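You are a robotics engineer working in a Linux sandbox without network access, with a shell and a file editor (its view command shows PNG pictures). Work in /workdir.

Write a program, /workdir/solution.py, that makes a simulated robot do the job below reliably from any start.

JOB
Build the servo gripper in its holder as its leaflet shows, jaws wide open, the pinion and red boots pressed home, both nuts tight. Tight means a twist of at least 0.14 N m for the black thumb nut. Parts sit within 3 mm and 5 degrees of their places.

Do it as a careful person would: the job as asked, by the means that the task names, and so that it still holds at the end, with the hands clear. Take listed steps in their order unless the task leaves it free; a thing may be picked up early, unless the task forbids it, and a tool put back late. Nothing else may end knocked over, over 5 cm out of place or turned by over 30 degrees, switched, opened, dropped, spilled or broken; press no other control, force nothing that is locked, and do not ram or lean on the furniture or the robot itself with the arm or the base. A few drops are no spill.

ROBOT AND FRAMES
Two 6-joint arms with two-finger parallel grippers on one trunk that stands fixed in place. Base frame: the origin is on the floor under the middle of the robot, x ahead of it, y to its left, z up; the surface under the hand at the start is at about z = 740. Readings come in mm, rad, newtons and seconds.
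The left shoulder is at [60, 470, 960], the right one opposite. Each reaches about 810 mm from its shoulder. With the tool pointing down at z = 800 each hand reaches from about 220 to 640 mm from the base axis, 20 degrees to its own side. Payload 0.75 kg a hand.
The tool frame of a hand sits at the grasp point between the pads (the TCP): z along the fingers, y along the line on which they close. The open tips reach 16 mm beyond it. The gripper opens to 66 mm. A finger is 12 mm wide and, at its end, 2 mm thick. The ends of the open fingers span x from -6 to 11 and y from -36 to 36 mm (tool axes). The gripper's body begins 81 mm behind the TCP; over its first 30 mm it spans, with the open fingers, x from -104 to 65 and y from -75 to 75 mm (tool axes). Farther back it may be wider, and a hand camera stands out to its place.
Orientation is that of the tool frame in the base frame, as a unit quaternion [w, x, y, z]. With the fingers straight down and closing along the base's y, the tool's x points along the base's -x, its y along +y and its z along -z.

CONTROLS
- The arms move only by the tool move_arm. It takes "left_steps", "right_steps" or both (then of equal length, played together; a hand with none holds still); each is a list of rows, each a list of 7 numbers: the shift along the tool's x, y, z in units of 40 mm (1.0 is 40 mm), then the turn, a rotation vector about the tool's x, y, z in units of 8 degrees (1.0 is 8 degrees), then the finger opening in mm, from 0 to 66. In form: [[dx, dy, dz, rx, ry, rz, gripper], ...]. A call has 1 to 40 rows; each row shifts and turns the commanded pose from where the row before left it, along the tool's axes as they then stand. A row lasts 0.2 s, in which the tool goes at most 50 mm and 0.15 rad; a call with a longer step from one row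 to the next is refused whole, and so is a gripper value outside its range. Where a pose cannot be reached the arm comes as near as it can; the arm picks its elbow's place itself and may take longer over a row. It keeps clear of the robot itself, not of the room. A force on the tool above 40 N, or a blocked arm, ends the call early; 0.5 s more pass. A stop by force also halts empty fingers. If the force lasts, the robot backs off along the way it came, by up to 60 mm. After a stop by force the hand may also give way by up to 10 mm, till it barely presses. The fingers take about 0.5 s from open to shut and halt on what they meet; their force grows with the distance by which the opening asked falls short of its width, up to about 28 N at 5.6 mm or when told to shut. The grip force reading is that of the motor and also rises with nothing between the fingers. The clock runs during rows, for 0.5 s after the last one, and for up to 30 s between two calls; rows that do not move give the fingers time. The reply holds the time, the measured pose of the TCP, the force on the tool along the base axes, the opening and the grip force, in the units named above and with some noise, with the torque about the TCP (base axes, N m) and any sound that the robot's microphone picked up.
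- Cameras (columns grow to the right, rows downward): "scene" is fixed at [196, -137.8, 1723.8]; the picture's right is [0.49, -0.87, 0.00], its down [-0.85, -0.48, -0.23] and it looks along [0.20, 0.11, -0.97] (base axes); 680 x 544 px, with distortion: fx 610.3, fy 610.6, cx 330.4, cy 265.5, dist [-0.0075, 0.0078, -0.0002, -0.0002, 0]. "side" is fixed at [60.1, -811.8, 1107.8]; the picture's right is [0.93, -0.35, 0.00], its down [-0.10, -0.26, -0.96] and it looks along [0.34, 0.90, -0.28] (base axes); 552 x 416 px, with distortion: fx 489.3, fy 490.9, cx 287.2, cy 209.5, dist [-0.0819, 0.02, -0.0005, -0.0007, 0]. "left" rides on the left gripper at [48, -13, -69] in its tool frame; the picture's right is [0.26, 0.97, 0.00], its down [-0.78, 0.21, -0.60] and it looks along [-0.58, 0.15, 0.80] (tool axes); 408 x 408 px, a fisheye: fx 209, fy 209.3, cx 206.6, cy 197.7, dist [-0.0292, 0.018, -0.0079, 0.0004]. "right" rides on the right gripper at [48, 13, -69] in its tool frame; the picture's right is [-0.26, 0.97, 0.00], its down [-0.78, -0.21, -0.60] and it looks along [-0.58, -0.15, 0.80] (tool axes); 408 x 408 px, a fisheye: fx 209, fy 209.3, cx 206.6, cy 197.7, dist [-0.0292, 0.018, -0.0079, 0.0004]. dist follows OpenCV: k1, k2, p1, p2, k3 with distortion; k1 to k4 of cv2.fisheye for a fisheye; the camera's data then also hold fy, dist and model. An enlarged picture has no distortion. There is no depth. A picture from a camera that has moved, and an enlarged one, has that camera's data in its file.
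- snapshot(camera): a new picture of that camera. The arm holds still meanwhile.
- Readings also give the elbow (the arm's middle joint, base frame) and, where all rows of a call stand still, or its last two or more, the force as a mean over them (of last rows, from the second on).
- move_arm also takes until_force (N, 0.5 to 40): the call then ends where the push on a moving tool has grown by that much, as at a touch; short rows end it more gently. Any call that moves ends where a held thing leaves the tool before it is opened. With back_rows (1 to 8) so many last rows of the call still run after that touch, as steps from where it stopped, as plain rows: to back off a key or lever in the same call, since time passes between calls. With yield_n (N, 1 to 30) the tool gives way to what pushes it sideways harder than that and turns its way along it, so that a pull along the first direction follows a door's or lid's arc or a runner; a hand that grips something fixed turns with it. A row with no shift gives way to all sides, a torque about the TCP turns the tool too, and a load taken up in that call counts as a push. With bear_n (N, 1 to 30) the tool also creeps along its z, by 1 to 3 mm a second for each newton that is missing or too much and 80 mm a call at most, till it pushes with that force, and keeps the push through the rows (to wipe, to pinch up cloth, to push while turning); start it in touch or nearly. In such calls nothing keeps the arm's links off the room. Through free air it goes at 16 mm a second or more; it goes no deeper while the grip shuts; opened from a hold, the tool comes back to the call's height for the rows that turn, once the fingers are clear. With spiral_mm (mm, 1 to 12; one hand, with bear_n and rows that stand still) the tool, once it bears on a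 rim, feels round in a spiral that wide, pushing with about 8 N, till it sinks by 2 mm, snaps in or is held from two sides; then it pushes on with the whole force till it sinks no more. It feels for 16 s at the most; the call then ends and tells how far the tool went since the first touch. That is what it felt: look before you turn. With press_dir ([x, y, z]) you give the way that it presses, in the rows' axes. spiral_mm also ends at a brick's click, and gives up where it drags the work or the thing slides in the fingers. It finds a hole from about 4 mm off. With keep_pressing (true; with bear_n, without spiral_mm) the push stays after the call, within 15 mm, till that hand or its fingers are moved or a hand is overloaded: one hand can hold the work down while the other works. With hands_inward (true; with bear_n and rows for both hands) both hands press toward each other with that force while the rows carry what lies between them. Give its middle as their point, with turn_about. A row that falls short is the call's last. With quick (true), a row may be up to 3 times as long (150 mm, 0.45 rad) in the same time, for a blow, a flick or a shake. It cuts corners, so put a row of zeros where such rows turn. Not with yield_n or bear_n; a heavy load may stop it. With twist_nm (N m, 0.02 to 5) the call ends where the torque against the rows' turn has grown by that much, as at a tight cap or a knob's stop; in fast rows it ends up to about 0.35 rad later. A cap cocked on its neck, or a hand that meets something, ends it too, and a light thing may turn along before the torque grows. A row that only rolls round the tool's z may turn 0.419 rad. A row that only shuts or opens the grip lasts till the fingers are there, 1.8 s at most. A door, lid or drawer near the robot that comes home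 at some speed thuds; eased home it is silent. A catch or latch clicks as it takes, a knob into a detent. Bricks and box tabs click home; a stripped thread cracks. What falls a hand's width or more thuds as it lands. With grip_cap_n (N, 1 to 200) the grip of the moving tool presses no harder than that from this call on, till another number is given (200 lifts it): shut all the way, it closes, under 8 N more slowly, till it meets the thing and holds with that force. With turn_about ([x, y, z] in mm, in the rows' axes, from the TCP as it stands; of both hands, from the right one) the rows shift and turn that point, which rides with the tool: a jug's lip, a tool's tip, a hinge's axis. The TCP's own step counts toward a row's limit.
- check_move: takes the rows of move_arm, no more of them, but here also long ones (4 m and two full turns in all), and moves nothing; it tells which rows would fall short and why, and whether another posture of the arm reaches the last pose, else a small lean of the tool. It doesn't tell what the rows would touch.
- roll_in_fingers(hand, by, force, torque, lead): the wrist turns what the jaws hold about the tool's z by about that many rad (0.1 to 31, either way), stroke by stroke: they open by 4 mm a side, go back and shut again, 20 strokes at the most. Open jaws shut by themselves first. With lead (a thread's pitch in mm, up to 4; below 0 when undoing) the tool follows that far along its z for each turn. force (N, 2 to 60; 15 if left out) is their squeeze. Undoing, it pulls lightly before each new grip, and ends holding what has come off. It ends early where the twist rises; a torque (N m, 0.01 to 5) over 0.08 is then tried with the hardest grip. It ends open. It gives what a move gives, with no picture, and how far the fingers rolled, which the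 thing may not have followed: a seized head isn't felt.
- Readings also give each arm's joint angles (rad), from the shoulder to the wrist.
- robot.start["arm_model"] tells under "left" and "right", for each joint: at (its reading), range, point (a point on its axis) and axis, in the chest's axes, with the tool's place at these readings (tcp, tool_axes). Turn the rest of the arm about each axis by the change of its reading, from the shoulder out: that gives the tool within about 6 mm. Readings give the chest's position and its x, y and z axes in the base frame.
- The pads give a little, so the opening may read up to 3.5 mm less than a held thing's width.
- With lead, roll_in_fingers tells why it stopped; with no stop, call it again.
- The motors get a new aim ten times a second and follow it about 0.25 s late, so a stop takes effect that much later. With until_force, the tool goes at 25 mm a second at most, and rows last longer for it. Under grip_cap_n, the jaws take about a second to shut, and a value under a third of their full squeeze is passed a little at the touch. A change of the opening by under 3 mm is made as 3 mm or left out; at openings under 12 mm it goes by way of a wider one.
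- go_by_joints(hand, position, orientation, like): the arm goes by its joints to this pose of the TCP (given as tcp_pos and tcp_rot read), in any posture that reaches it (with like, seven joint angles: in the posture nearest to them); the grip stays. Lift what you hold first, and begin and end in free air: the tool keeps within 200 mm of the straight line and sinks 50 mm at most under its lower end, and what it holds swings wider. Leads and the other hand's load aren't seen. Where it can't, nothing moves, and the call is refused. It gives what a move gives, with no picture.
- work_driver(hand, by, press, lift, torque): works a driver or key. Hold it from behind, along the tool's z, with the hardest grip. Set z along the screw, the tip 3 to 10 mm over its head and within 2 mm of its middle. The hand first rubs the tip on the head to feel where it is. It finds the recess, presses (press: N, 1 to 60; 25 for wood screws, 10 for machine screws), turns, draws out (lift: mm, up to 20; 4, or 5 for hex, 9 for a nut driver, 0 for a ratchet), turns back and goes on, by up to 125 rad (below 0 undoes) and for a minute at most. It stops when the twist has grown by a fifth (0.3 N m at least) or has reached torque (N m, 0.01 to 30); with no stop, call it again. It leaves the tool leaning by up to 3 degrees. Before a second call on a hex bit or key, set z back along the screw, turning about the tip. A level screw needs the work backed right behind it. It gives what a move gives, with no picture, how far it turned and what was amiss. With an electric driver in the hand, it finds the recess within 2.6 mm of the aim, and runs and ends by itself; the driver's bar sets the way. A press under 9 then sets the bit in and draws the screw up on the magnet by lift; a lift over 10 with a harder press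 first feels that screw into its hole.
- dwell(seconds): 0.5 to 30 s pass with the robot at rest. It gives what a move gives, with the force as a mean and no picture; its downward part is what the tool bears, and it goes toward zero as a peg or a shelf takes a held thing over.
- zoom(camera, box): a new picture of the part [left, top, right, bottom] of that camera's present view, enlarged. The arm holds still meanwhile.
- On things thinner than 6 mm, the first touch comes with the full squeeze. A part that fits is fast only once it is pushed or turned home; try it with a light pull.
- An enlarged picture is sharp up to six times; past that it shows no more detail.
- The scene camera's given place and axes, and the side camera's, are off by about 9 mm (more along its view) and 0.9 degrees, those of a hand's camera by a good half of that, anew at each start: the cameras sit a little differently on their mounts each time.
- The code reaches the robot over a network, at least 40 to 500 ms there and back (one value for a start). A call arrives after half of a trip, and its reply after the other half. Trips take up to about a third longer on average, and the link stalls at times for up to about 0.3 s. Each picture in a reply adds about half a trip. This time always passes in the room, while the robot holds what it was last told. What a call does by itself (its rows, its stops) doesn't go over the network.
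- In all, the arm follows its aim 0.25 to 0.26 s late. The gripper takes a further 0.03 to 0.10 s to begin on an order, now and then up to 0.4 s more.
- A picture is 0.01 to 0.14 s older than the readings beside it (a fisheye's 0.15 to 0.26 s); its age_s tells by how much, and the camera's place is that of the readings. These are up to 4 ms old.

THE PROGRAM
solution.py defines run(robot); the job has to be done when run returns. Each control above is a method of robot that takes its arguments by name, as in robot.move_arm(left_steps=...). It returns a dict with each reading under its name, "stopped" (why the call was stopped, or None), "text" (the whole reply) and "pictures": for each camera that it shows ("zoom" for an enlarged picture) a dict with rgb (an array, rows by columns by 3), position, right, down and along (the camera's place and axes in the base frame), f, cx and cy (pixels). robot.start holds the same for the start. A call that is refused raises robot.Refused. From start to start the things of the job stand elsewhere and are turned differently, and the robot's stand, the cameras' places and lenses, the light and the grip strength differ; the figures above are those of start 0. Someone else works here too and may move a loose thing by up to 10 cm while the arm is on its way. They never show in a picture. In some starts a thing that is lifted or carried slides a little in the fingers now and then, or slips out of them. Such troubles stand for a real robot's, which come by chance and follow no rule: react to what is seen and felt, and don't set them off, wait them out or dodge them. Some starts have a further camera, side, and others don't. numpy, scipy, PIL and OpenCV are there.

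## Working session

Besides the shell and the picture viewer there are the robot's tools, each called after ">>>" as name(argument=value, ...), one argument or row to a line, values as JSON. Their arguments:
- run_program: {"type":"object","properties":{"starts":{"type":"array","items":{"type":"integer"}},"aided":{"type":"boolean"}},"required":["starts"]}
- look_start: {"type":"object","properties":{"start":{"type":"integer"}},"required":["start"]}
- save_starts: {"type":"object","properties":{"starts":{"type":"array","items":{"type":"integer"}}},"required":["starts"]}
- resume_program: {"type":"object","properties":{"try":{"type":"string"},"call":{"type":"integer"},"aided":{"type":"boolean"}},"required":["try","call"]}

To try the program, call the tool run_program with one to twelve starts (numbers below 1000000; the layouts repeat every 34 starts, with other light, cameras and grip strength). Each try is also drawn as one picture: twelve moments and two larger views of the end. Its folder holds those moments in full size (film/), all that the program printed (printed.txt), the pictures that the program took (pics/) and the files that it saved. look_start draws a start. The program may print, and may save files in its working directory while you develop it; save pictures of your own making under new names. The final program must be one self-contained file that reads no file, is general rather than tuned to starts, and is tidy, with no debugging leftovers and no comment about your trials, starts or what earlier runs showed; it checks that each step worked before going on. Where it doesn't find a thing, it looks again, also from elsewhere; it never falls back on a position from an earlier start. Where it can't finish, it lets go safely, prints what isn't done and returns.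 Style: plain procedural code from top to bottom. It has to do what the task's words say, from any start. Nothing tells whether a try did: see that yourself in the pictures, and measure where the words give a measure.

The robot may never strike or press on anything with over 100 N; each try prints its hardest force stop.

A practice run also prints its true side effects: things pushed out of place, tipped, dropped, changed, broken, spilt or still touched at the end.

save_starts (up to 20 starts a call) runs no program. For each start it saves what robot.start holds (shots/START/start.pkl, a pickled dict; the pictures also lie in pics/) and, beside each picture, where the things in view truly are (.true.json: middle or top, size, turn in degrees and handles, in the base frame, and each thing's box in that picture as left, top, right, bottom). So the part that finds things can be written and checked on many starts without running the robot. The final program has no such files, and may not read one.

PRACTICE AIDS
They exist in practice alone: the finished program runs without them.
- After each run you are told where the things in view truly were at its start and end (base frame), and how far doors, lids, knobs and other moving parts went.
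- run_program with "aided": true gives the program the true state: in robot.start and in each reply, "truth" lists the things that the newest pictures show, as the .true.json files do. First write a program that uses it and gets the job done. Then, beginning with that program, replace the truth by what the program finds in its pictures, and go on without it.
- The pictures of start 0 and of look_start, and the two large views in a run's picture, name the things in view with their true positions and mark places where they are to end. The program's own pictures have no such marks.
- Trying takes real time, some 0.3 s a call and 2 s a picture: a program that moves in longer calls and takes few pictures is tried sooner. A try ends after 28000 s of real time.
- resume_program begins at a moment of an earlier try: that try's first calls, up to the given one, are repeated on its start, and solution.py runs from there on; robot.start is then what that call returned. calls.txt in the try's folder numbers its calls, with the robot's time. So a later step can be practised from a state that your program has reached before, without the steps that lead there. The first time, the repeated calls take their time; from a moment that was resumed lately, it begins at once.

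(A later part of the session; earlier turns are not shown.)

```bash
cd /workdir; cat src/a_geometry.py src/b_shapes.py src/c_models.py
```

```text
import itertools

import cv2
import numpy as np
from scipy.spatial import ConvexHull

# ---------------------------------------------------------------------------
# Poses: 4 x 4 matrices, millimetres and radians
# ---------------------------------------------------------------------------

DEG = np.pi / 180
UP = np.array([0.0, 0.0, 1.0])


def unit(v):
    return np.asarray(v, float) / (np.linalg.norm(v, axis=-1, keepdims=True) + 1e-12)


def shift(x, y=None, z=None):
    pose = np.eye(4)
    pose[:3, 3] = x if y is None else (x, y, z)
    return pose


def turn(vector):
    pose = np.eye(4)
    pose[:3, :3] = cv2.Rodrigues(np.asarray(vector, float))[0]
    return pose


def turn_x(angle):
    return turn([angle, 0, 0])


def turn_y(angle):
    return turn([0, angle, 0])


def turn_z(angle):
    return turn([0, 0, angle])


def inverse(pose):
    result = np.eye(4)
    result[:3, :3] = pose[:3, :3].T
    result[:3, 3] = -pose[:3, :3].T @ pose[:3, 3]
    return result


def apply(pose, points):
    return np.asarray(points, float) @ pose[:3, :3].T + pose[:3, 3]


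def from_six(six):
    """Pose from a shift and a rotation vector."""
    return shift(six[:3]) @ turn(six[3:])


def to_six(pose):
    rot = pose[:3, :3]
    axis = np.array([rot[2, 1] - rot[1, 2], rot[0, 2] - rot[2, 0], rot[1, 0] - rot[0, 1]]) / 2
    sine, cosine = np.linalg.norm(axis), (np.trace(rot) - 1) / 2
    if cosine < -0.99:
        vector = cv2.Rodrigues(np.ascontiguousarray(rot))[0].ravel()
    else:
        vector = axis * (np.arctan2(sine, cosine) / sine if sine > 1e-9 else 1.0)
    return np.concatenate([pose[:3, 3], vector])


def yaw_of(pose):
    return np.arctan2(pose[1, 0] - pose[0, 1], pose[0, 0] + pose[1, 1])


def tilt_of(pose):
    return np.arccos(np.clip(pose[2, 2], -1, 1))


def wrap(angle, period=2 * np.pi):
    return (angle + period / 2) % period - period / 2


def spread(mm, degrees):
    """The covariance of a pose, from one or three standard deviations of each kind."""
    return np.diag(np.concatenate([np.ones(3) * mm, np.ones(3) * degrees * DEG]) ** 2)


def between(start, end, share):
    """The pose that share of the way along the straight line and the shortest turn."""
    pose = start @ turn(to_six(inverse(start) @ end)[3:] * share)
    pose[:3, 3] = start[:3, 3] + share * (end[:3, 3] - start[:3, 3])
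    return pose


def lifted(pose, height):
    return shift(0, 0, height) @ pose


# ---------------------------------------------------------------------------
# Shapes: convex solids (what they hide and hit) and their edges (what is seen)
# ---------------------------------------------------------------------------

EDGE_STEP = 1.5


def hull_planes(corners):
    """Faces [nx, ny, nz, d] of the convex hull; inside is n.p + d < 0."""
    planes = ConvexHull(corners).equations
    return planes[np.unique(planes.round(4), axis=0, return_index=True)[1]]


def segment(a, b):
    """Samples [point, direction] along a straight edge."""
    a, b = np.asarray(a, float), np.asarray(b, float)
    count = max(1, int(round(np.linalg.norm(b - a) / EDGE_STEP)))
    points = a + (np.arange(count)[:, None] + 0.5) / count * (b - a)
    return np.hstack([points, np.tile(unit(b - a), (count, 1))])


def outline(polygon, z):
    return np.vstack([segment([*a, z], [*b, z]) for a, b in zip(polygon, np.roll(polygon, -1, 0))])


def circle(x, y, radius, z):
    count = max(12, int(2 * np.pi * radius / EDGE_STEP))
    a = np.arange(count) * 2 * np.pi / count
    return np.column_stack([x + radius * np.cos(a), y + radius * np.sin(a), 0 * a + z,
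                            -np.sin(a), np.cos(a), 0 * a])


def rectangle(x0, x1, y0, y1):
    return np.array([[x0, y0], [x1, y0], [x1, y1], [x0, y1]], float)


def raised(polygon, z0, z1):
    return np.array([[x, y, z] for z in (z0, z1) for x, y in polygon])


def block(x0, x1, y0, y1, z0, z1):
    polygon = rectangle(x0, x1, y0, y1)
    edges = [outline(polygon, z0), outline(polygon, z1)]
    edges += [segment([x, y, z0], [x, y, z1]) for x, y in polygon]
    return {"corners": raised(polygon, z0, z1), "edges": np.vstack(edges)}


def loft(near, far):
    """The solid between two polygons in space; the far one's sides are no edges."""
    edges = [segment(a, b) for a, b in [*zip(near, far), *zip(near, np.roll(near, -1, 0))]]
    return {"corners": np.vstack([near, far]).astype(float), "edges": np.vstack(edges)}


def rounded_slab(half_x, half_y, radius, z0, z1):
    polygon = []
    for quarter, (sx, sy) in enumerate([(1, 1), (-1, 1), (-1, -1), (1, -1)]):
        for a in (quarter + np.linspace(0, 1, 4)) * np.pi / 2:
            polygon.append([sx * (half_x - radius) + radius * np.cos(a),
                            sy * (half_y - radius) + radius * np.sin(a)])
    polygon = np.array(polygon)
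    return {"corners": raised(polygon, z0, z1),
            "edges": np.vstack([outline(polygon, z0), outline(polygon, z1)])}


def cylinder(x, y, radius, z0, z1, rims=(0, 1)):
    a = np.arange(16) * np.pi / 8
    polygon = np.column_stack([x + radius * np.cos(a), y + radius * np.sin(a)])
    edges = [np.zeros((0, 6))] + [circle(x, y, radius, (z0, z1)[rim]) for rim in rims]
    return {"corners": raised(polygon, z0, z1), "edges": np.vstack(edges),
            "round": (x, y, radius, z0, z1)}


def depth_outside(solids, points):
    """How far each point lies outside the nearest solid (below zero: inside)."""
    planes, starts = solids
    distance = points @ planes[:, :3].T + planes[:, 3]
    return np.maximum.reduceat(distance, starts, axis=1).min(axis=1)


def join_solids(plane_sets):
    starts = np.cumsum([0] + [len(planes) for planes in plane_sets[:-1]])
    return np.vstack(plane_sets), starts


def make_shape(pieces, marks=(), hidden=()):
    """Union of pieces. Marks are further edges; hidden pieces have no edges."""
    solids = join_solids([hull_planes(piece["corners"]) for piece in [*pieces, *hidden]])
    edges = np.vstack([piece["edges"] for piece in pieces])
    first = unit(np.cross(edges[:, 3:], [0.31, 0.17, 0.93]))
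    second = np.cross(edges[:, 3:], first)
    filled = sum(depth_outside(solids, edges[:, :3] + 0.4 * (np.cos(a) * first + np.sin(a) * second)) < 0
                 for a in (np.arange(24) + 0.37) * np.pi / 12)
    edges = edges[(np.abs(filled - 12) > 2) & (filled < 22)]
    corners = np.vstack([piece["corners"] for piece in [*pieces, *hidden]])
    return {"solids": solids, "edges": np.vstack([edges, *marks]), "marks": np.vstack([edges[:0], *marks]),
            "corners": corners,
            "low": corners.min(axis=0), "high": corners.max(axis=0),
            "pieces": [piece["corners"] for piece in [*pieces, *hidden]],
            "rounds": [piece["round"] for piece in pieces if "round" in piece]}


# ---------------------------------------------------------------------------
# The kit and the gripper. A part's frame has z up as it is built in, from its underside.
# ---------------------------------------------------------------------------

SIDES = (-1, 1)
STUD_Y = 33.0
TOOTH = 2 * np.pi / 24


def mirrored(side, near, far):
    return sorted([side * near, side * far])


def housing_shape():
    """The origin is on the table under the servo's shaft."""
    pieces = [block(-42, -10.6, -42, 42, 4, 32.7), block(30.6, 42, -42, 42, 4, 32.7)]
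    for side in SIDES:
        pieces += [block(-42, 42, *mirrored(side, 10.6, 42), 4, 32.7),
                   block(-42, 42, *mirrored(side, 27, 42), 32.7, 45),
                   cylinder(0, side * STUD_Y, 3, 45, 72.5, rims=())]
    marks = [circle(0, side * STUD_Y, 2.7, 72.7) for side in SIDES] + [outline(rectangle(-10.6, 30.6, -10.6, 10.6), 32.7)]
    return make_shape(pieces, marks, hidden=[block(-12, 32, -12, 12, 4, 7)])


def holder_shape():
    """The tray that the housing stands in, with a millimetre of play."""
    pieces = []
    for side in SIDES:
        pieces += [block(-48, 48, *mirrored(side, 43.3, 48), 0, 18),
                   block(*mirrored(side, 43.3, 48), -48, 48, 0, 18),
                   block(*mirrored(side, 48, 57.5), -47.7, 47.7, 0, 3)]
    return make_shape(pieces, [circle(side * 53.5, y, 3.7, 3.3) for side in SIDES for y in (-35.8, 35.8)])


def servo_shape():
    pieces = [block(-20, 20, -10, 10, 0, 35), block(-27, 27, -9, 9, 25.1, 27.4),
              cylinder(-10, 0, 3, 36, 42, rims=())]
    holes = [circle(a * 24.4, b * 5, 1.8, 27.4) for a in SIDES for b in SIDES]
    return make_shape(pieces, holes + [circle(-10, 0, 3, 42)] * 3)


def plate_shape():
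    pieces, marks = [rounded_slab(50, 42, 5, 0, 4)], [circle(0, 0, 7.4, 4)]
    for side in SIDES:
        pieces += [block(-50, 50, *mirrored(side, 20.4, 24.6), 4, 12),
                   block(*mirrored(side, 46.5, 50), -20.4, 20.4, 4, 10),
                   cylinder(0, side * STUD_Y, 8, 4, 12)]
        pieces += [block(*mirrored(end, 15, 46.5), *mirrored(side, 8.8, 11.2), 4, 5.5) for end in SIDES]
        marks.append(circle(0, side * STUD_Y, 3.3, 12))
    return make_shape(pieces, marks)


def pinion_shape():
    marks = [circle(0, 0, 5.1, 25)]
    for tooth in range(24):
        flanks = [[10.8, -1.0, 12.3], [12.9, -0.35, 12.3], [12.9, 0.35, 12.3], [10.8, 1.0, 12.3]]
        a, b, c, d = apply(turn_z(tooth * TOOTH), flanks)
        marks += [segment(a, b), segment(c, d)]
    pieces = [cylinder(0, 0, 6, 12.3, 24.1), cylinder(0, 0, 12.6, 4.5, 12.2, rims=())]
    return make_shape(pieces, marks, hidden=[cylinder(0, 0, 6, 0, 4.5)])


def rack_shape():
    """The origin is under the post's middle; the bar runs along -x with its teeth toward -y."""
    pieces = [block(-6, 6, -8, 8, 0, 48.8), block(-56, 6, 12, 20, 0, 7.6), block(-6, 6, 8, 12, 2.5, 7.6)]
    return make_shape(pieces, [outline(rectangle(-4.8, 4.8, -6.8, 6.8), 50)])


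def cover_shape():
    holes = [circle(0, 0, 6.5, 8)] + [circle(0, side * STUD_Y, 3.3, 8) for side in SIDES]
    return make_shape([rounded_slab(18, 42, 8, 0, 8)], holes)


def nut_shape():
    return make_shape([cylinder(0, 0, 10.7, 7, 14.9, rims=(1,)), cylinder(0, 0, 6.75, 0, 7, rims=(0,))], [circle(0, 0, 9.6, 16)])


def boot_shape():
    mouth, seam = outline(rectangle(-7.7, 7.7, -9.6, 9.6), 0), outline(rectangle(-9.4, 9.4, -11.4, 11.4), 21)
    return make_shape([block(-9.4, 9.4, -11.4, 11.4, 0, 24)], [mouth, seam])


def finger_shape(side):
    """One finger of the shut gripper, in the tool frame."""
    mirror = np.array([1, side, 1])
    tip = np.array([[-0.9, 0, 16], [9.3, 0, 16], [9.3, 0.1, 16], [-0.9, 0.1, 16]])
    middle = np.array([[-14.4, 3.7, -22], [16.3, 3.7, -22], [16.3, 19.4, -22], [-14.4, 19.4, -22]])
    root = [(16.3, -22), (25, -31), (28, -38), (27, -44), (21, -50), (21, -81), (-22, -81), (-22, -45), (-14.4, -22)]
    root = np.array([[x, y, z] for x, z in root for y in (4.5, 24)])
    return make_shape([loft(tip * mirror, middle * mirror)], hidden=[{"corners": root * mirror}])


SHAPES = {"holder": holder_shape(), "housing": housing_shape(), "servo": servo_shape(), "plate": plate_shape(),
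          "pinion": pinion_shape(), "rack": rack_shape(), "cover": cover_shape(), "nut": nut_shape(),
          "boot": boot_shape()}
FINGERS = {side: finger_shape(side) for side in SIDES}


def surface_points(corners, spacing):
    """Points on the lines between all corners of a convex solid, no closer together than needed."""
    shares = np.linspace(0, 1, int(np.ptp(corners, axis=0).max() / spacing) + 2)[:, None, None, None]
    points = (corners[:, None] * shares + corners * (1 - shares)).reshape(-1, 3)
    points = np.vstack([corners, points[depth_outside(join_solids([hull_planes(corners)]), points) > -0.3]])
    return points[np.sort(np.unique(np.round(points / spacing), axis=0, return_index=True)[1])]


def hand_points():
    """The gripper's bar, its two camera housings and the wrist."""
    solids = [block(-25, 25, -76, 76, -110, -80), block(38, 65, -25, 25, -86, -57),
              block(-104, -62, -23, 23, -125, -87), block(-45, 32, -32, 32, -235, -110)]
    return np.vstack([surface_points(solid["corners"], 22) for solid in solids])


TIP = np.array([4.2, 0.0, 15.0])
HAND_POINTS = hand_points()
FINGER_POINTS = np.vstack([surface_points(piece, spacing) for piece, spacing in zip(FINGERS[1]["pieces"], (3.5, 9))])


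def finger_points(opening):
    return np.vstack([(FINGER_POINTS + [0, opening / 2, 0]) * [1, side, 1] for side in SIDES])


def finger_bodies(tool, opening):
    return [(FINGERS[side], tool @ shift(0, side * opening / 2, 0)) for side in SIDES]
```

```bash
cd /workdir; cat src/d_vision.py src/e_arm.py src/f_calibration.py
```

```text
# ---------------------------------------------------------------------------
# Finding a known shape in a picture. A body is a pair (shape, pose).
# ---------------------------------------------------------------------------

def make_view(picture):
    """An enlarged picture with its lens and its colour gradients."""
    rgb = cv2.GaussianBlur(np.asarray(picture["rgb"], np.float32), (0, 0), 0.8)
    red, green, blue = np.moveaxis(rgb, 2, 0)
    tones = np.dstack([(red + green + blue) / 3, (red - green) * 0.9, (red + green - 2 * blue) * 0.5])
    level = cv2.GaussianBlur(tones[..., 0], (0, 0), 7)[..., None] + 25
    gradients = np.dstack([cv2.Sobel(tones, cv2.CV_32F, 1, 0), cv2.Sobel(tones, cv2.CV_32F, 0, 1)]) / (8 * level)
    grain = float(np.median(np.linalg.norm(gradients[::3, ::3], axis=2)))
    return {"rgb": rgb, "gradients": gradients, "faint": 0.003 + 1.5 * grain,
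            "f": picture["f"], "centre": np.array([picture["cx"], picture["cy"]]),
            "size": np.array(rgb.shape[1::-1])}


def project(view, points):
    """Pixels of points that are given in the camera's frame."""
    return points[..., :2] / np.maximum(points[..., 2:], 1e-3) * view["f"] + view["centre"]


def sample(image, pixels):
    pixels = np.asarray(pixels, np.float32)
    flat = pixels.reshape(-1, 2)
    padded = np.vstack([flat, np.zeros((-len(flat) % 256 + 256, 2), np.float32)]).reshape(-1, 256, 2)
    values = cv2.remap(image, padded, None, cv2.INTER_LINEAR, borderMode=cv2.BORDER_REPLICATE)
    return values.reshape(-1, *image.shape[2:])[:len(flat)].reshape(*pixels.shape[:-1], *image.shape[2:])


def in_picture(view, points, margin=3):
    pixels = project(view, points)
    return (points[:, 2] > 10) & np.all((pixels > margin) & (pixels < view["size"] - 1 - margin), axis=1)


def blocked(bodies, points, grow=-0.2):
    """Whether the bodies stand between the camera and each point (all in the camera's frame)."""
    result = np.zeros(len(points), bool)
    for shape, pose in bodies:
        planes, starts = shape["solids"]
        normals = planes[:, :3] @ pose[:3, :3].T
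        at_camera = planes[:, 3] - normals @ pose[:3, 3] - grow
        rate = points @ normals.T
        rate[np.abs(rate) < 1e-9] = 1e-9
        crossing = -at_camera / rate
        enter = np.maximum.reduceat(np.where(rate < 0, crossing, 0), starts, axis=1)
        leave = np.minimum.reduceat(np.where(rate > 0, crossing, 1), starts, axis=1)
        result |= np.any(np.maximum(enter, 0) < np.minimum(leave, 1), axis=1)
    return result


def seen_edges(view, bodies, screens=(), most=600):
    """Edge samples of the bodies that nothing hides, in the camera's frame."""
    edges = []
    for shape, pose in bodies:
        eye = inverse(pose)[:3, 3]
        own = [shape["edges"]]
        for x, y, radius, z0, z1 in shape["rounds"]:
            away = np.hypot(eye[0] - x, eye[1] - y)
            if away > 1.2 * radius:
                for side in (-1, 1):
                    a = np.arctan2(eye[1] - y, eye[0] - x) + side * np.arccos(radius / away)
                    foot = [x + radius * np.cos(a), y + radius * np.sin(a)]
                    own.append(segment([*foot, z0], [*foot, z1]))
        own = np.vstack(own)
        edges.append(np.hstack([apply(pose, own[:, :3]), own[:, 3:] @ pose[:3, :3].T]))
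    edges = np.vstack(edges)
    edges = edges[in_picture(view, edges[:, :3])]
    edges = edges[np.linalg.norm(np.cross(unit(edges[:, :3]), edges[:, 3:]), axis=1) > 0.25]
    edges = edges[::1 + len(edges) // (3 * most)]
    edges = edges[~blocked(bodies, edges[:, :3])]
    edges = edges[~blocked(screens, edges[:, :3], grow=0.6)]
    return edges[::1 + len(edges) // (2 * most)]


def edge_pixels(view, edges):
    """Where the edge samples lie in the picture, and their normals there."""
    pixels = project(view, edges[:, :3])
    along = unit(project(view, edges[:, :3] + 0.1 * edges[:, 3:]) - pixels)
    return pixels, along[:, ::-1] * [1, -1]


def edge_strength(view, pixels, normals):
    """Change of colour across the normals, and the part of it that runs the wrong way."""
    gradient = np.concatenate([sample(view["gradients"][..., :3], pixels),
                               sample(view["gradients"][..., 3:], pixels)], axis=-1)
    nx, ny = normals[..., :1], normals[..., 1:]
    across = np.linalg.norm(gradient[..., :3] * nx + gradient[..., 3:] * ny, axis=-1)
    along = np.linalg.norm(gradient[..., :3] * ny - gradient[..., 3:] * nx, axis=-1)
    return across, along


def match_edges(view, pixels, normals, reach):
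    """For each sample the offset to the likeliest edge along its normal, and its merit."""
    offsets = np.arange(-24, 25) * max(0.5, reach / 20)
    offsets = offsets[np.abs(offsets) <= reach + 1]
    across, along = edge_strength(view, pixels[:, None] + offsets[:, None] * normals[:, None], normals[:, None])
    clear = np.maximum(across - 1.3 * along, 0)
    merit = clear ** 2 / (clear ** 2 + view["faint"] ** 2) * (0.75 + 0.25 * clear / (clear + 8 * view["faint"]))
    merit[:, 1:-1] *= (across[:, 1:-1] >= across[:, :-2]) & (across[:, 1:-1] >= across[:, 2:])
    merit[:, [0, -1]] = 0
    best = np.clip(np.argmax(merit * np.exp(-(offsets / reach) ** 2), axis=1), 1, len(offsets) - 2)
    rows = np.arange(len(pixels))
    before, at, after = (across[rows, best + k] for k in (-1, 0, 1))
    fine = np.clip((before - after) / (2 * np.minimum(before - 2 * at + after, -1e-9)), -0.5, 0.5)
    return offsets[best] + fine * (offsets[1] - offsets[0]), merit[rows, best]


def pixel_slopes(view, points, normals, pivot):
    """How far samples move along their normals for small shifts and turns about the pivot."""
    depth = points[:, 2:]
    pull = np.hstack([normals, -np.sum(normals * points[:, :2], axis=1, keepdims=True) / depth]) * view["f"] / depth
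    return np.hstack([pull @ pivot[:3, :3], np.cross(points - pivot[:3, 3], pull) @ pivot[:3, :3]])


def fit_edges(view, bodies, pivot, doubt, screens=(), start=None, reaches=(9, 6, 4, 3, 2, 2)):
    """Move the bodies as one, about the pivot, till their edges lie on the picture's.

    All poses are in the camera's frame. doubt is the covariance of the given place, along the
    pivot's axes. Gives the motion, the share of edges found, and the information that they hold.
    """
    motion, trust = np.eye(4) if start is None else start, np.linalg.inv(doubt)
    result = {"motion": motion, "six": np.zeros(6), "found": 0.0, "count": 0, "information": np.zeros((6, 6))}
    for reach in reaches:
        edges = seen_edges(view, [(shape, motion @ pose) for shape, pose in bodies], screens)
        if len(edges) < 12:
            return dict(result, found=0.0)
        pixels, normals = edge_pixels(view, edges)
        offset, merit = match_edges(view, pixels, normals, reach)
        slopes = pixel_slopes(view, edges[:, :3], normals, motion @ pivot)
        so_far = to_six(inverse(pivot) @ motion @ pivot)
        worth = min(1.0, 40 / len(edges)) / max(0.5, reach / 5) ** 2
        step = np.zeros(6)
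        for width in (1.2, 0.8, 0.6, 0.5):
            left_over = (offset - slopes @ step) / max(width * reach, 1.2)
            weight = worth * merit * np.maximum(1 - left_over ** 2, 0) ** 2
            information = slopes.T @ (slopes * weight[:, None])
            step = np.linalg.solve(information + trust, slopes.T @ (weight * offset) - trust @ so_far)
        motion = motion @ pivot @ from_six(step) @ inverse(pivot)
        near = np.exp(-((offset - slopes @ step) / 1.3) ** 2)
        result = {"motion": motion, "six": to_six(inverse(pivot) @ motion @ pivot),
                  "found": float(np.mean(merit * near)), "count": len(edges), "information": information}
    return result


def direction_maps(view, coarse):
    """For eight edge directions, how well an edge near each pixel agrees (every coarse-th pixel)."""
    if ("maps", coarse) not in view:
        gx, gy = view["gradients"][..., :3], view["gradients"][..., 3:]
        xx, xy, yy = (gx * gx).sum(2), (gx * gy).sum(2), (gy * gy).sum(2)
        maps = []
        for a in np.arange(8) * np.pi / 8:
            across = xx * np.cos(a) ** 2 + xy * np.sin(2 * a) + yy * np.sin(a) ** 2
            clear = np.maximum(across - 4 * (xx + yy - across), 0).astype(np.float32)
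            merit = cv2.dilate(clear / (clear + (2 * view["faint"]) ** 2), np.ones((coarse | 1, coarse | 1)))
            maps.append(cv2.GaussianBlur(merit, (0, 0), 0.6 * coarse)[::coarse, ::coarse])
        view["maps", coarse] = np.array(maps, np.float32)
    return view["maps", coarse]


def best_shift(view, pixels, normals, radius, coarse=3):
    """The shift in the picture, within the radius, that puts the most samples on edges."""
    span = int(radius / coarse) + 1
    maps = np.pad(direction_maps(view, coarse), ((0, 0), (span, span + 1), (span, span + 1)))
    bins = np.round(np.arctan2(normals[:, 1], normals[:, 0]) * 8 / np.pi).astype(int) % 8
    score = np.zeros((2 * span + 1, 2 * span + 1), np.float32)
    for (column, row), which in zip(np.round(pixels / coarse).astype(int), bins):
        score += maps[which, row:row + 2 * span + 1, column:column + 2 * span + 1]
    steps = np.arange(-span, span + 1)
    score *= (1 - 0.12 * (steps[:, None] ** 2 + steps ** 2) / span ** 2) / len(pixels)
    row, column = np.unravel_index(np.argmax(score), score.shape)
    return np.array([steps[column], steps[row]]) * coarse, float(score[row, column])


def locate(view, bodies, pivot, doubt, screens=(), starts=None, radius=0.0, keep=3):
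    """Like fit_edges, from several starting motions, each first slid by up to radius mm."""
    trials = []
    for start in starts or [np.eye(4)]:
        edges = seen_edges(view, [(shape, start @ pose) for shape, pose in bodies], screens, most=150)
        if len(edges) < 12:
            continue
        middle = np.median(edges[:, :3], axis=0)
        moved, score = best_shift(view, *edge_pixels(view, edges), radius * view["f"] / middle[2])
        target = unit(middle + [*(moved * middle[2] / view["f"]), 0]) * np.linalg.norm(middle)
        trials.append((score, shift(target - middle) @ start))
    trials.sort(key=lambda trial: -trial[0])
    fits = [fit_edges(view, bodies, pivot, doubt, screens, start) for _, start in trials[:keep]]
    fits.append(fit_edges(view, bodies, pivot, doubt, screens, (starts or [None])[0]))
    return max(fits, key=lambda fit: fit["found"] * min(1.0, fit["count"] / 40))


# ---------------------------------------------------------------------------
# The arm's kinematics. Six joint angles, from the shoulder to the wrist.
# ---------------------------------------------------------------------------

HANDS = ("left", "right")
UPPER_ARM, FOREARM, HAND_LENGTH, ELBOW_BEND = 305.9, 300.0, 199.7, 0.196


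def about_z(angle):
    c, s = np.cos(angle), np.sin(angle)
    return np.array([[c, -s, 0], [s, c, 0], [0, 0, 1]])


def about_y(angle):
    c, s = np.cos(angle), np.sin(angle)
    return np.array([[c, 0, s], [0, 1, 0], [-s, 0, c]])


def arm_frames(arm, joints):
    """The tool's pose, and the axis of each joint with a point on it."""
    way, shoulder = arm["way"], arm["shoulder"]
    base = about_z(way * joints[0])
    elbow = shoulder + (base @ about_y(joints[1] + ELBOW_BEND))[:, 2] * UPPER_ARM
    fore = base @ about_y(joints[1] + joints[2])
    wrist = elbow + fore[:, 2] * FOREARM
    rolled = fore @ about_z(way * joints[3])
    pose = np.eye(4)
    pose[:3, :3] = rolled @ about_y(joints[4]) @ about_z(way * joints[5])
    pose[:3, 3] = wrist + pose[:3, 2] * HAND_LENGTH
    axes = np.array([way * UP, base[:, 1], base[:, 1], way * fore[:, 2], rolled[:, 1], way * pose[:3, 2]])
    return pose, axes, np.array([shoulder, shoulder, elbow, wrist, wrist, wrist])


def tool_pose(arm, joints):
    return arm_frames(arm, joints)[0]


def jacobian(arm, joints):
    """Shift (mm) and turn (rad) of the tool, along the base axes, for each joint."""
    pose, axes, points = arm_frames(arm, joints)
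    return np.vstack([np.cross(axes, pose[:3, 3] - points).T, axes.T])


def joints_for(arm, pose):
    """The elbow-up posture for a pose, or None where it is out of reach."""
    wrist = pose[:3, 3] - pose[:3, 2] * HAND_LENGTH - arm["shoulder"]
    reach = np.linalg.norm(wrist)
    if not 60 < reach < UPPER_ARM + FOREARM - 0.5:
        return None
    heading, slope = np.arctan2(wrist[1], wrist[0]), np.arccos(wrist[2] / reach)
    upper = slope - np.arccos((UPPER_ARM ** 2 + reach ** 2 - FOREARM ** 2) / (2 * UPPER_ARM * reach))
    fore = slope + np.arccos((FOREARM ** 2 + reach ** 2 - UPPER_ARM ** 2) / (2 * FOREARM * reach))
    rest = (about_z(heading) @ about_y(fore)).T @ pose[:3, :3]
    way = arm["way"]
    return np.array([way * heading, upper - ELBOW_BEND, fore - upper + ELBOW_BEND,
                     way * np.arctan2(rest[1, 2], rest[0, 2]), np.arccos(np.clip(rest[2, 2], -1, 1)),
                     way * np.arctan2(rest[2, 1], -rest[2, 0])])


# ---------------------------------------------------------------------------
# Where everything truly is. One estimate holds the holder's place, each camera's
# mounting and each arm's errors; pictures of known shapes refine it.
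# ---------------------------------------------------------------------------

UNKNOWNS = {"holder": slice(0, 4), "scene": slice(4, 10),
            "left": slice(10, 16), "left joints": slice(16, 22), "left play": slice(22, 28), "left base": slice(28, 31),
            "right": slice(31, 37), "right joints": slice(37, 43), "right play": slice(43, 49), "right base": slice(49, 52)}
JOINT_OFFSETS = np.array([1.6, 0.6, 0.8, 5.0, 2.5, 5.0]) * DEG
JOINT_PLAY = np.array([0.001, 0.0015, 0.002, 0.004, 0.004, 0.004])
ARM_PLAY = spread(0.3, 0.1)
TABLE_HEIGHT = 740.0


def camera_pose(picture):
    pose = shift(picture["position"])
    left, _, right = np.linalg.svd(np.column_stack([picture["right"], picture["down"], picture["along"]]))
    pose[:3, :3] = left @ right
    return pose


def read_pose(reply, hand):
    w, *vector = unit(reply[hand + "_tcp_rot"])
    return shift(reply[hand + "_tcp_pos"]) @ turn(unit(vector) * 2 * np.arctan2(np.linalg.norm(vector), w))


def start_work(robot):
    """Everything that the program keeps track of."""
    start = robot.start
    chest = np.array(start["chest position"])
    lenses = {name: {"pose": camera_pose(picture), "f": picture["f"], "fisheye": name in HANDS,
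                     "centre": np.array([picture["cx"], picture["cy"]]), "size": picture["rgb"].shape[1::-1]}
              for name, picture in start["pictures"].items()}
    work = {"robot": robot, "lenses": lenses, "parts": [], "arms": {}, "touched": False, "fixtures": [], "heard": "",
            "estimate": np.zeros(52)}
    work["estimate"][2] = TABLE_HEIGHT
    for hand, way in zip(HANDS, SIDES):
        model = start["arm_model"][hand]
        arm = {"hand": hand, "way": way, "shoulder": chest + model["point"][1], "base": np.zeros(3),
               "limits": np.delete(model["range"], 2, axis=0), "grip": start[hand + "_opening"],
               "mount": inverse(read_pose(start, hand)) @ lenses[hand]["pose"], "slack": np.zeros(6),
               "holds": None, "bound": False, "calibrated": False, "looseness": 2.0, "looked from": np.zeros(6), "joints": np.zeros(6)}
        work["arms"][hand] = arm
        take_readings(arm, start)
        arm["slack"] = np.zeros(6)
    of_arm = [*np.diag(spread([4, 4, 9], 0.45)), *JOINT_OFFSETS ** 2, *JOINT_PLAY ** 2, 25, 25, 2]
    work["doubt"] = np.diag([900, 900, 4, 0.1, *np.diag(spread([6, 6, 14], 0.7)), *of_arm, *of_arm])
    return work


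def take_readings(arm, reply):
    """The pose reading is finer than the joint readings, except for its turn."""
    hand = arm["hand"]
    joints = np.delete(reply[hand + "_joint angles"], 2)
    error = to_six(read_pose(reply, hand) @ inverse(tool_pose(arm, joints)))
    error[:3] = reply[hand + "_tcp_pos"] + arm["base"] - tool_pose(arm, joints)[:3, 3]
    scale = np.array([1, 1, 1, 80, 80, 80]) / 0.06
    slopes = jacobian(arm, joints) * scale[:, None]
    joints = joints + np.linalg.solve(slopes.T @ slopes + np.eye(6) / 0.0006 ** 2, slopes.T @ (error * scale))
    arm["slack"], arm["joints"] = arm["slack"] + arm["joints"] - joints, joints
    arm["opening"] = reply[hand + "_opening"]
    arm["force"], arm["torque"] = np.array(reply[hand + "_wrist_force"]), np.array(reply[hand + "_torque"])


def known(work, name, estimate=None):
    return (work["estimate"] if estimate is None else estimate)[UNKNOWNS[name]]


def holder_pose(work, estimate=None):
    x, y, z, yaw = known(work, "holder", estimate)
    return shift(x, y, z) @ turn_z(yaw)


def table_height(work):
    return known(work, "holder")[2]


def joint_errors(work, arm, estimate=None):
    return known(work, arm["hand"] + " joints", estimate) + known(work, arm["hand"] + " play", estimate)


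def true_joints(work, arm):
    return arm["joints"] + joint_errors(work, arm)


def loosen(work, arm, joints):
    """What was learnt about the play in an arm's joints fades as they move to these angles."""
    kept, play = np.exp(-np.linalg.norm(joints - arm["looked from"]) / 0.4), UNKNOWNS[arm["hand"] + " play"]
    work["estimate"][play] *= kept
    work["doubt"][play] *= kept
    work["doubt"][:, play] *= kept
    work["doubt"][play, play] += (1 - kept ** 2) * np.diag(JOINT_PLAY * arm["looseness"]) ** 2
    arm["looked from"] = joints


def true_tool(work, arm):
    return tool_pose(arm, true_joints(work, arm))


def true_mount(work, arm, estimate=None):
    return arm["mount"] @ from_six(known(work, arm["hand"], estimate))


def true_camera(work, view, estimate=None):
    """The true pose of the camera that took a view."""
    name = view["camera"]
    if name not in HANDS:
        return view["pose"] @ from_six(known(work, name, estimate))
    arm = work["arms"][name]
    tool = tool_pose(arm, view["joints"] + joint_errors(work, arm, estimate))
    return shift(known(work, name + " base", estimate) - arm["base"]) @ tool @ true_mount(work, arm, estimate)


def take_view(work, camera, points=None, margin=8.0):
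    """An enlarged picture that holds the given points of the room, or all that the camera sees."""
    lens, arm = work["lenses"][camera], work["arms"].get(camera)
    view = {"camera": camera, "pose": lens["pose"], "joints": arm["joints"] if arm else None}
    border = 60 if arm else 0
    low, high = np.array([border, border]), np.array(lens["size"]) - border
    if points is not None:
        points = apply(inverse(true_camera(work, view)), points)
        sideways = np.linalg.norm(points[:, :2], axis=1, keepdims=True) + 1e-9
        angle = np.arctan2(sideways, points[:, 2:])
        pixels = points[:, :2] / sideways * lens["f"] * (angle if arm else np.tan(np.minimum(angle, 1.4)))
        pixels = np.clip(pixels + lens["centre"], low, high)
        half = np.maximum(np.ptp(pixels, axis=0) / 2 + margin * lens["f"] / np.linalg.norm(points, axis=1).mean(), 34)
        middle = np.clip((pixels.min(axis=0) + pixels.max(axis=0)) / 2, low + 34, high - 34)
        low, high = np.maximum(middle - half, low), np.minimum(middle + half, high)
    picture = work["robot"].zoom(camera=camera, box=[int(v) for v in (*low, *high)])["pictures"]["zoom"]
    view.update(make_view(picture), pose=camera_pose(picture))
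    if arm:
        loosen(work, arm, arm["joints"])
    return view


def placed(pose, bodies):
    return [(shape, pose @ own) for shape, own in bodies]


def refine(work, view, bodies, pose_for, play, screens=(), least=0.4):
    """Fit bodies whose pose before the camera follows from the estimate, and learn from the fit."""
    estimate, doubt = work["estimate"], work["doubt"]
    pose = pose_for(estimate)
    back = inverse(pose)
    slopes = np.column_stack([to_six(back @ pose_for(estimate + step)) / 1e-4 for step in np.eye(len(estimate)) * 1e-4])
    expected = slopes @ doubt @ slopes.T + play
    radius = 2.5 * np.sqrt(np.trace(expected[:3, :3]))
    count = int(np.clip(4 * radius, 6, 90))
    guesses = np.random.default_rng(0).multivariate_normal(np.zeros(6), 2 * (expected + expected.T) / 2, count)
    starts = [np.eye(4)] + [pose @ from_six(guess) @ back for guess in guesses]
    fit = locate(view, placed(pose, bodies), pose, expected, screens, starts, 1.4 * radius, keep=1 + count // 12)
    fit["surprise"], fit["seen"] = fit["six"] @ np.linalg.solve(expected, fit["six"]), fit["motion"] @ pose
    fit["good"] = fit["found"] > least and fit["count"] > 25 and fit["surprise"] < 45
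    note("refine", view["camera"], "found %.2f n %d surprise %.1f" % (fit["found"], fit["count"], fit["surprise"]), six(from_six(fit["six"])))  #D
    sketch(view, "refine", placed(fit["motion"] @ pose, bodies), screens)  #D
    if fit["good"]:
        gain, information = doubt @ slopes.T, fit["information"]
        work["estimate"] = estimate + gain @ np.linalg.solve(expected, fit["six"])
        doubt = doubt - gain @ information @ np.linalg.solve(np.eye(6) + expected @ information, gain.T)
        work["doubt"] = (doubt + doubt.T) / 2
        for hand, arm in work["arms"].items():
            base = known(work, hand + " base").copy()
            arm.update(shoulder=arm["shoulder"] + base - arm["base"], base=base)
    return fit


def hand_screens(work, view, load=True):
    """The fingers, and what they hold, in the frame of their own camera."""
    arm = work["arms"].get(view["camera"])
    if arm is None:
        return []
    tool = inverse(true_mount(work, arm))
    screens = finger_bodies(tool, arm["opening"])
    if load and arm["holds"]:
        screens.append((SHAPES[arm["holds"]["kind"]], tool @ arm["in hand"]))
    return screens


def look_at_fingers(work, arm):
    """Learn how the hand's camera sits, from the open fingers."""
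    bodies = finger_bodies(np.eye(4), arm["opening"])
    tips = [[x, side * 45, z] for side in SIDES for x, z in ((12, 16), (-8, -8))]
    view = take_view(work, arm["hand"], apply(true_tool(work, arm), tips), margin=10)
    return refine(work, view, bodies, lambda estimate: inverse(true_mount(work, arm, estimate)),
                  spread(0.4, 0.3))["good"]


def built_bodies(work, but=None):
    """The holder, the housing and the parts that are built in, in the housing's frame."""
    return [(SHAPES["holder"], np.eye(4)), (SHAPES["housing"], np.eye(4))] + [
        (SHAPES[part["kind"]], part["seat"]) for part in work["parts"] if part["state"] == "built" and part is not but]


def loose_bodies(work, but=None):
    return [(SHAPES[part["kind"]], part["pose"]) for part in work["parts"]
            if part["state"] == "loose" and part["pose"] is not None and part is not but]


def housing_touched(work):
    """The housing may have slid in its holder."""
    work["touched"] = True
    work["doubt"][UNKNOWNS["holder"], UNKNOWNS["holder"]] += np.diag([0.8, 0.8, 0.0, 0.8 * DEG]) ** 2


def look_at_housing(work, camera):
    """Refine the estimate by a picture of the housing and of what is rigid with it."""
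    rigid = ["housing", "plate", "cover"] + ([] if work["touched"] else ["holder"])
    is_rigid = [any(shape is SHAPES[kind] for kind in rigid) for shape, _ in built_bodies(work)]
    bodies = list(itertools.compress(built_bodies(work), is_rigid))
    others = list(itertools.compress(built_bodies(work), np.logical_not(is_rigid)))
    unsure = np.diag(work["doubt"])[UNKNOWNS[camera + " joints"]].max() > (1.8 * DEG) ** 2 if camera in HANDS else True
    corners = np.vstack([apply(holder_pose(work) @ pose, shape["corners"]) for shape, pose in bodies])
    view = take_view(work, camera, corners, 25 if unsure else 6)
    screens = placed(inverse(true_camera(work, view)), placed(holder_pose(work), others) + loose_bodies(work))
    return refine(work, view, bodies,
                  lambda estimate: inverse(true_camera(work, view, estimate)) @ holder_pose(work, estimate),
                  ARM_PLAY, screens + hand_screens(work, view))
```

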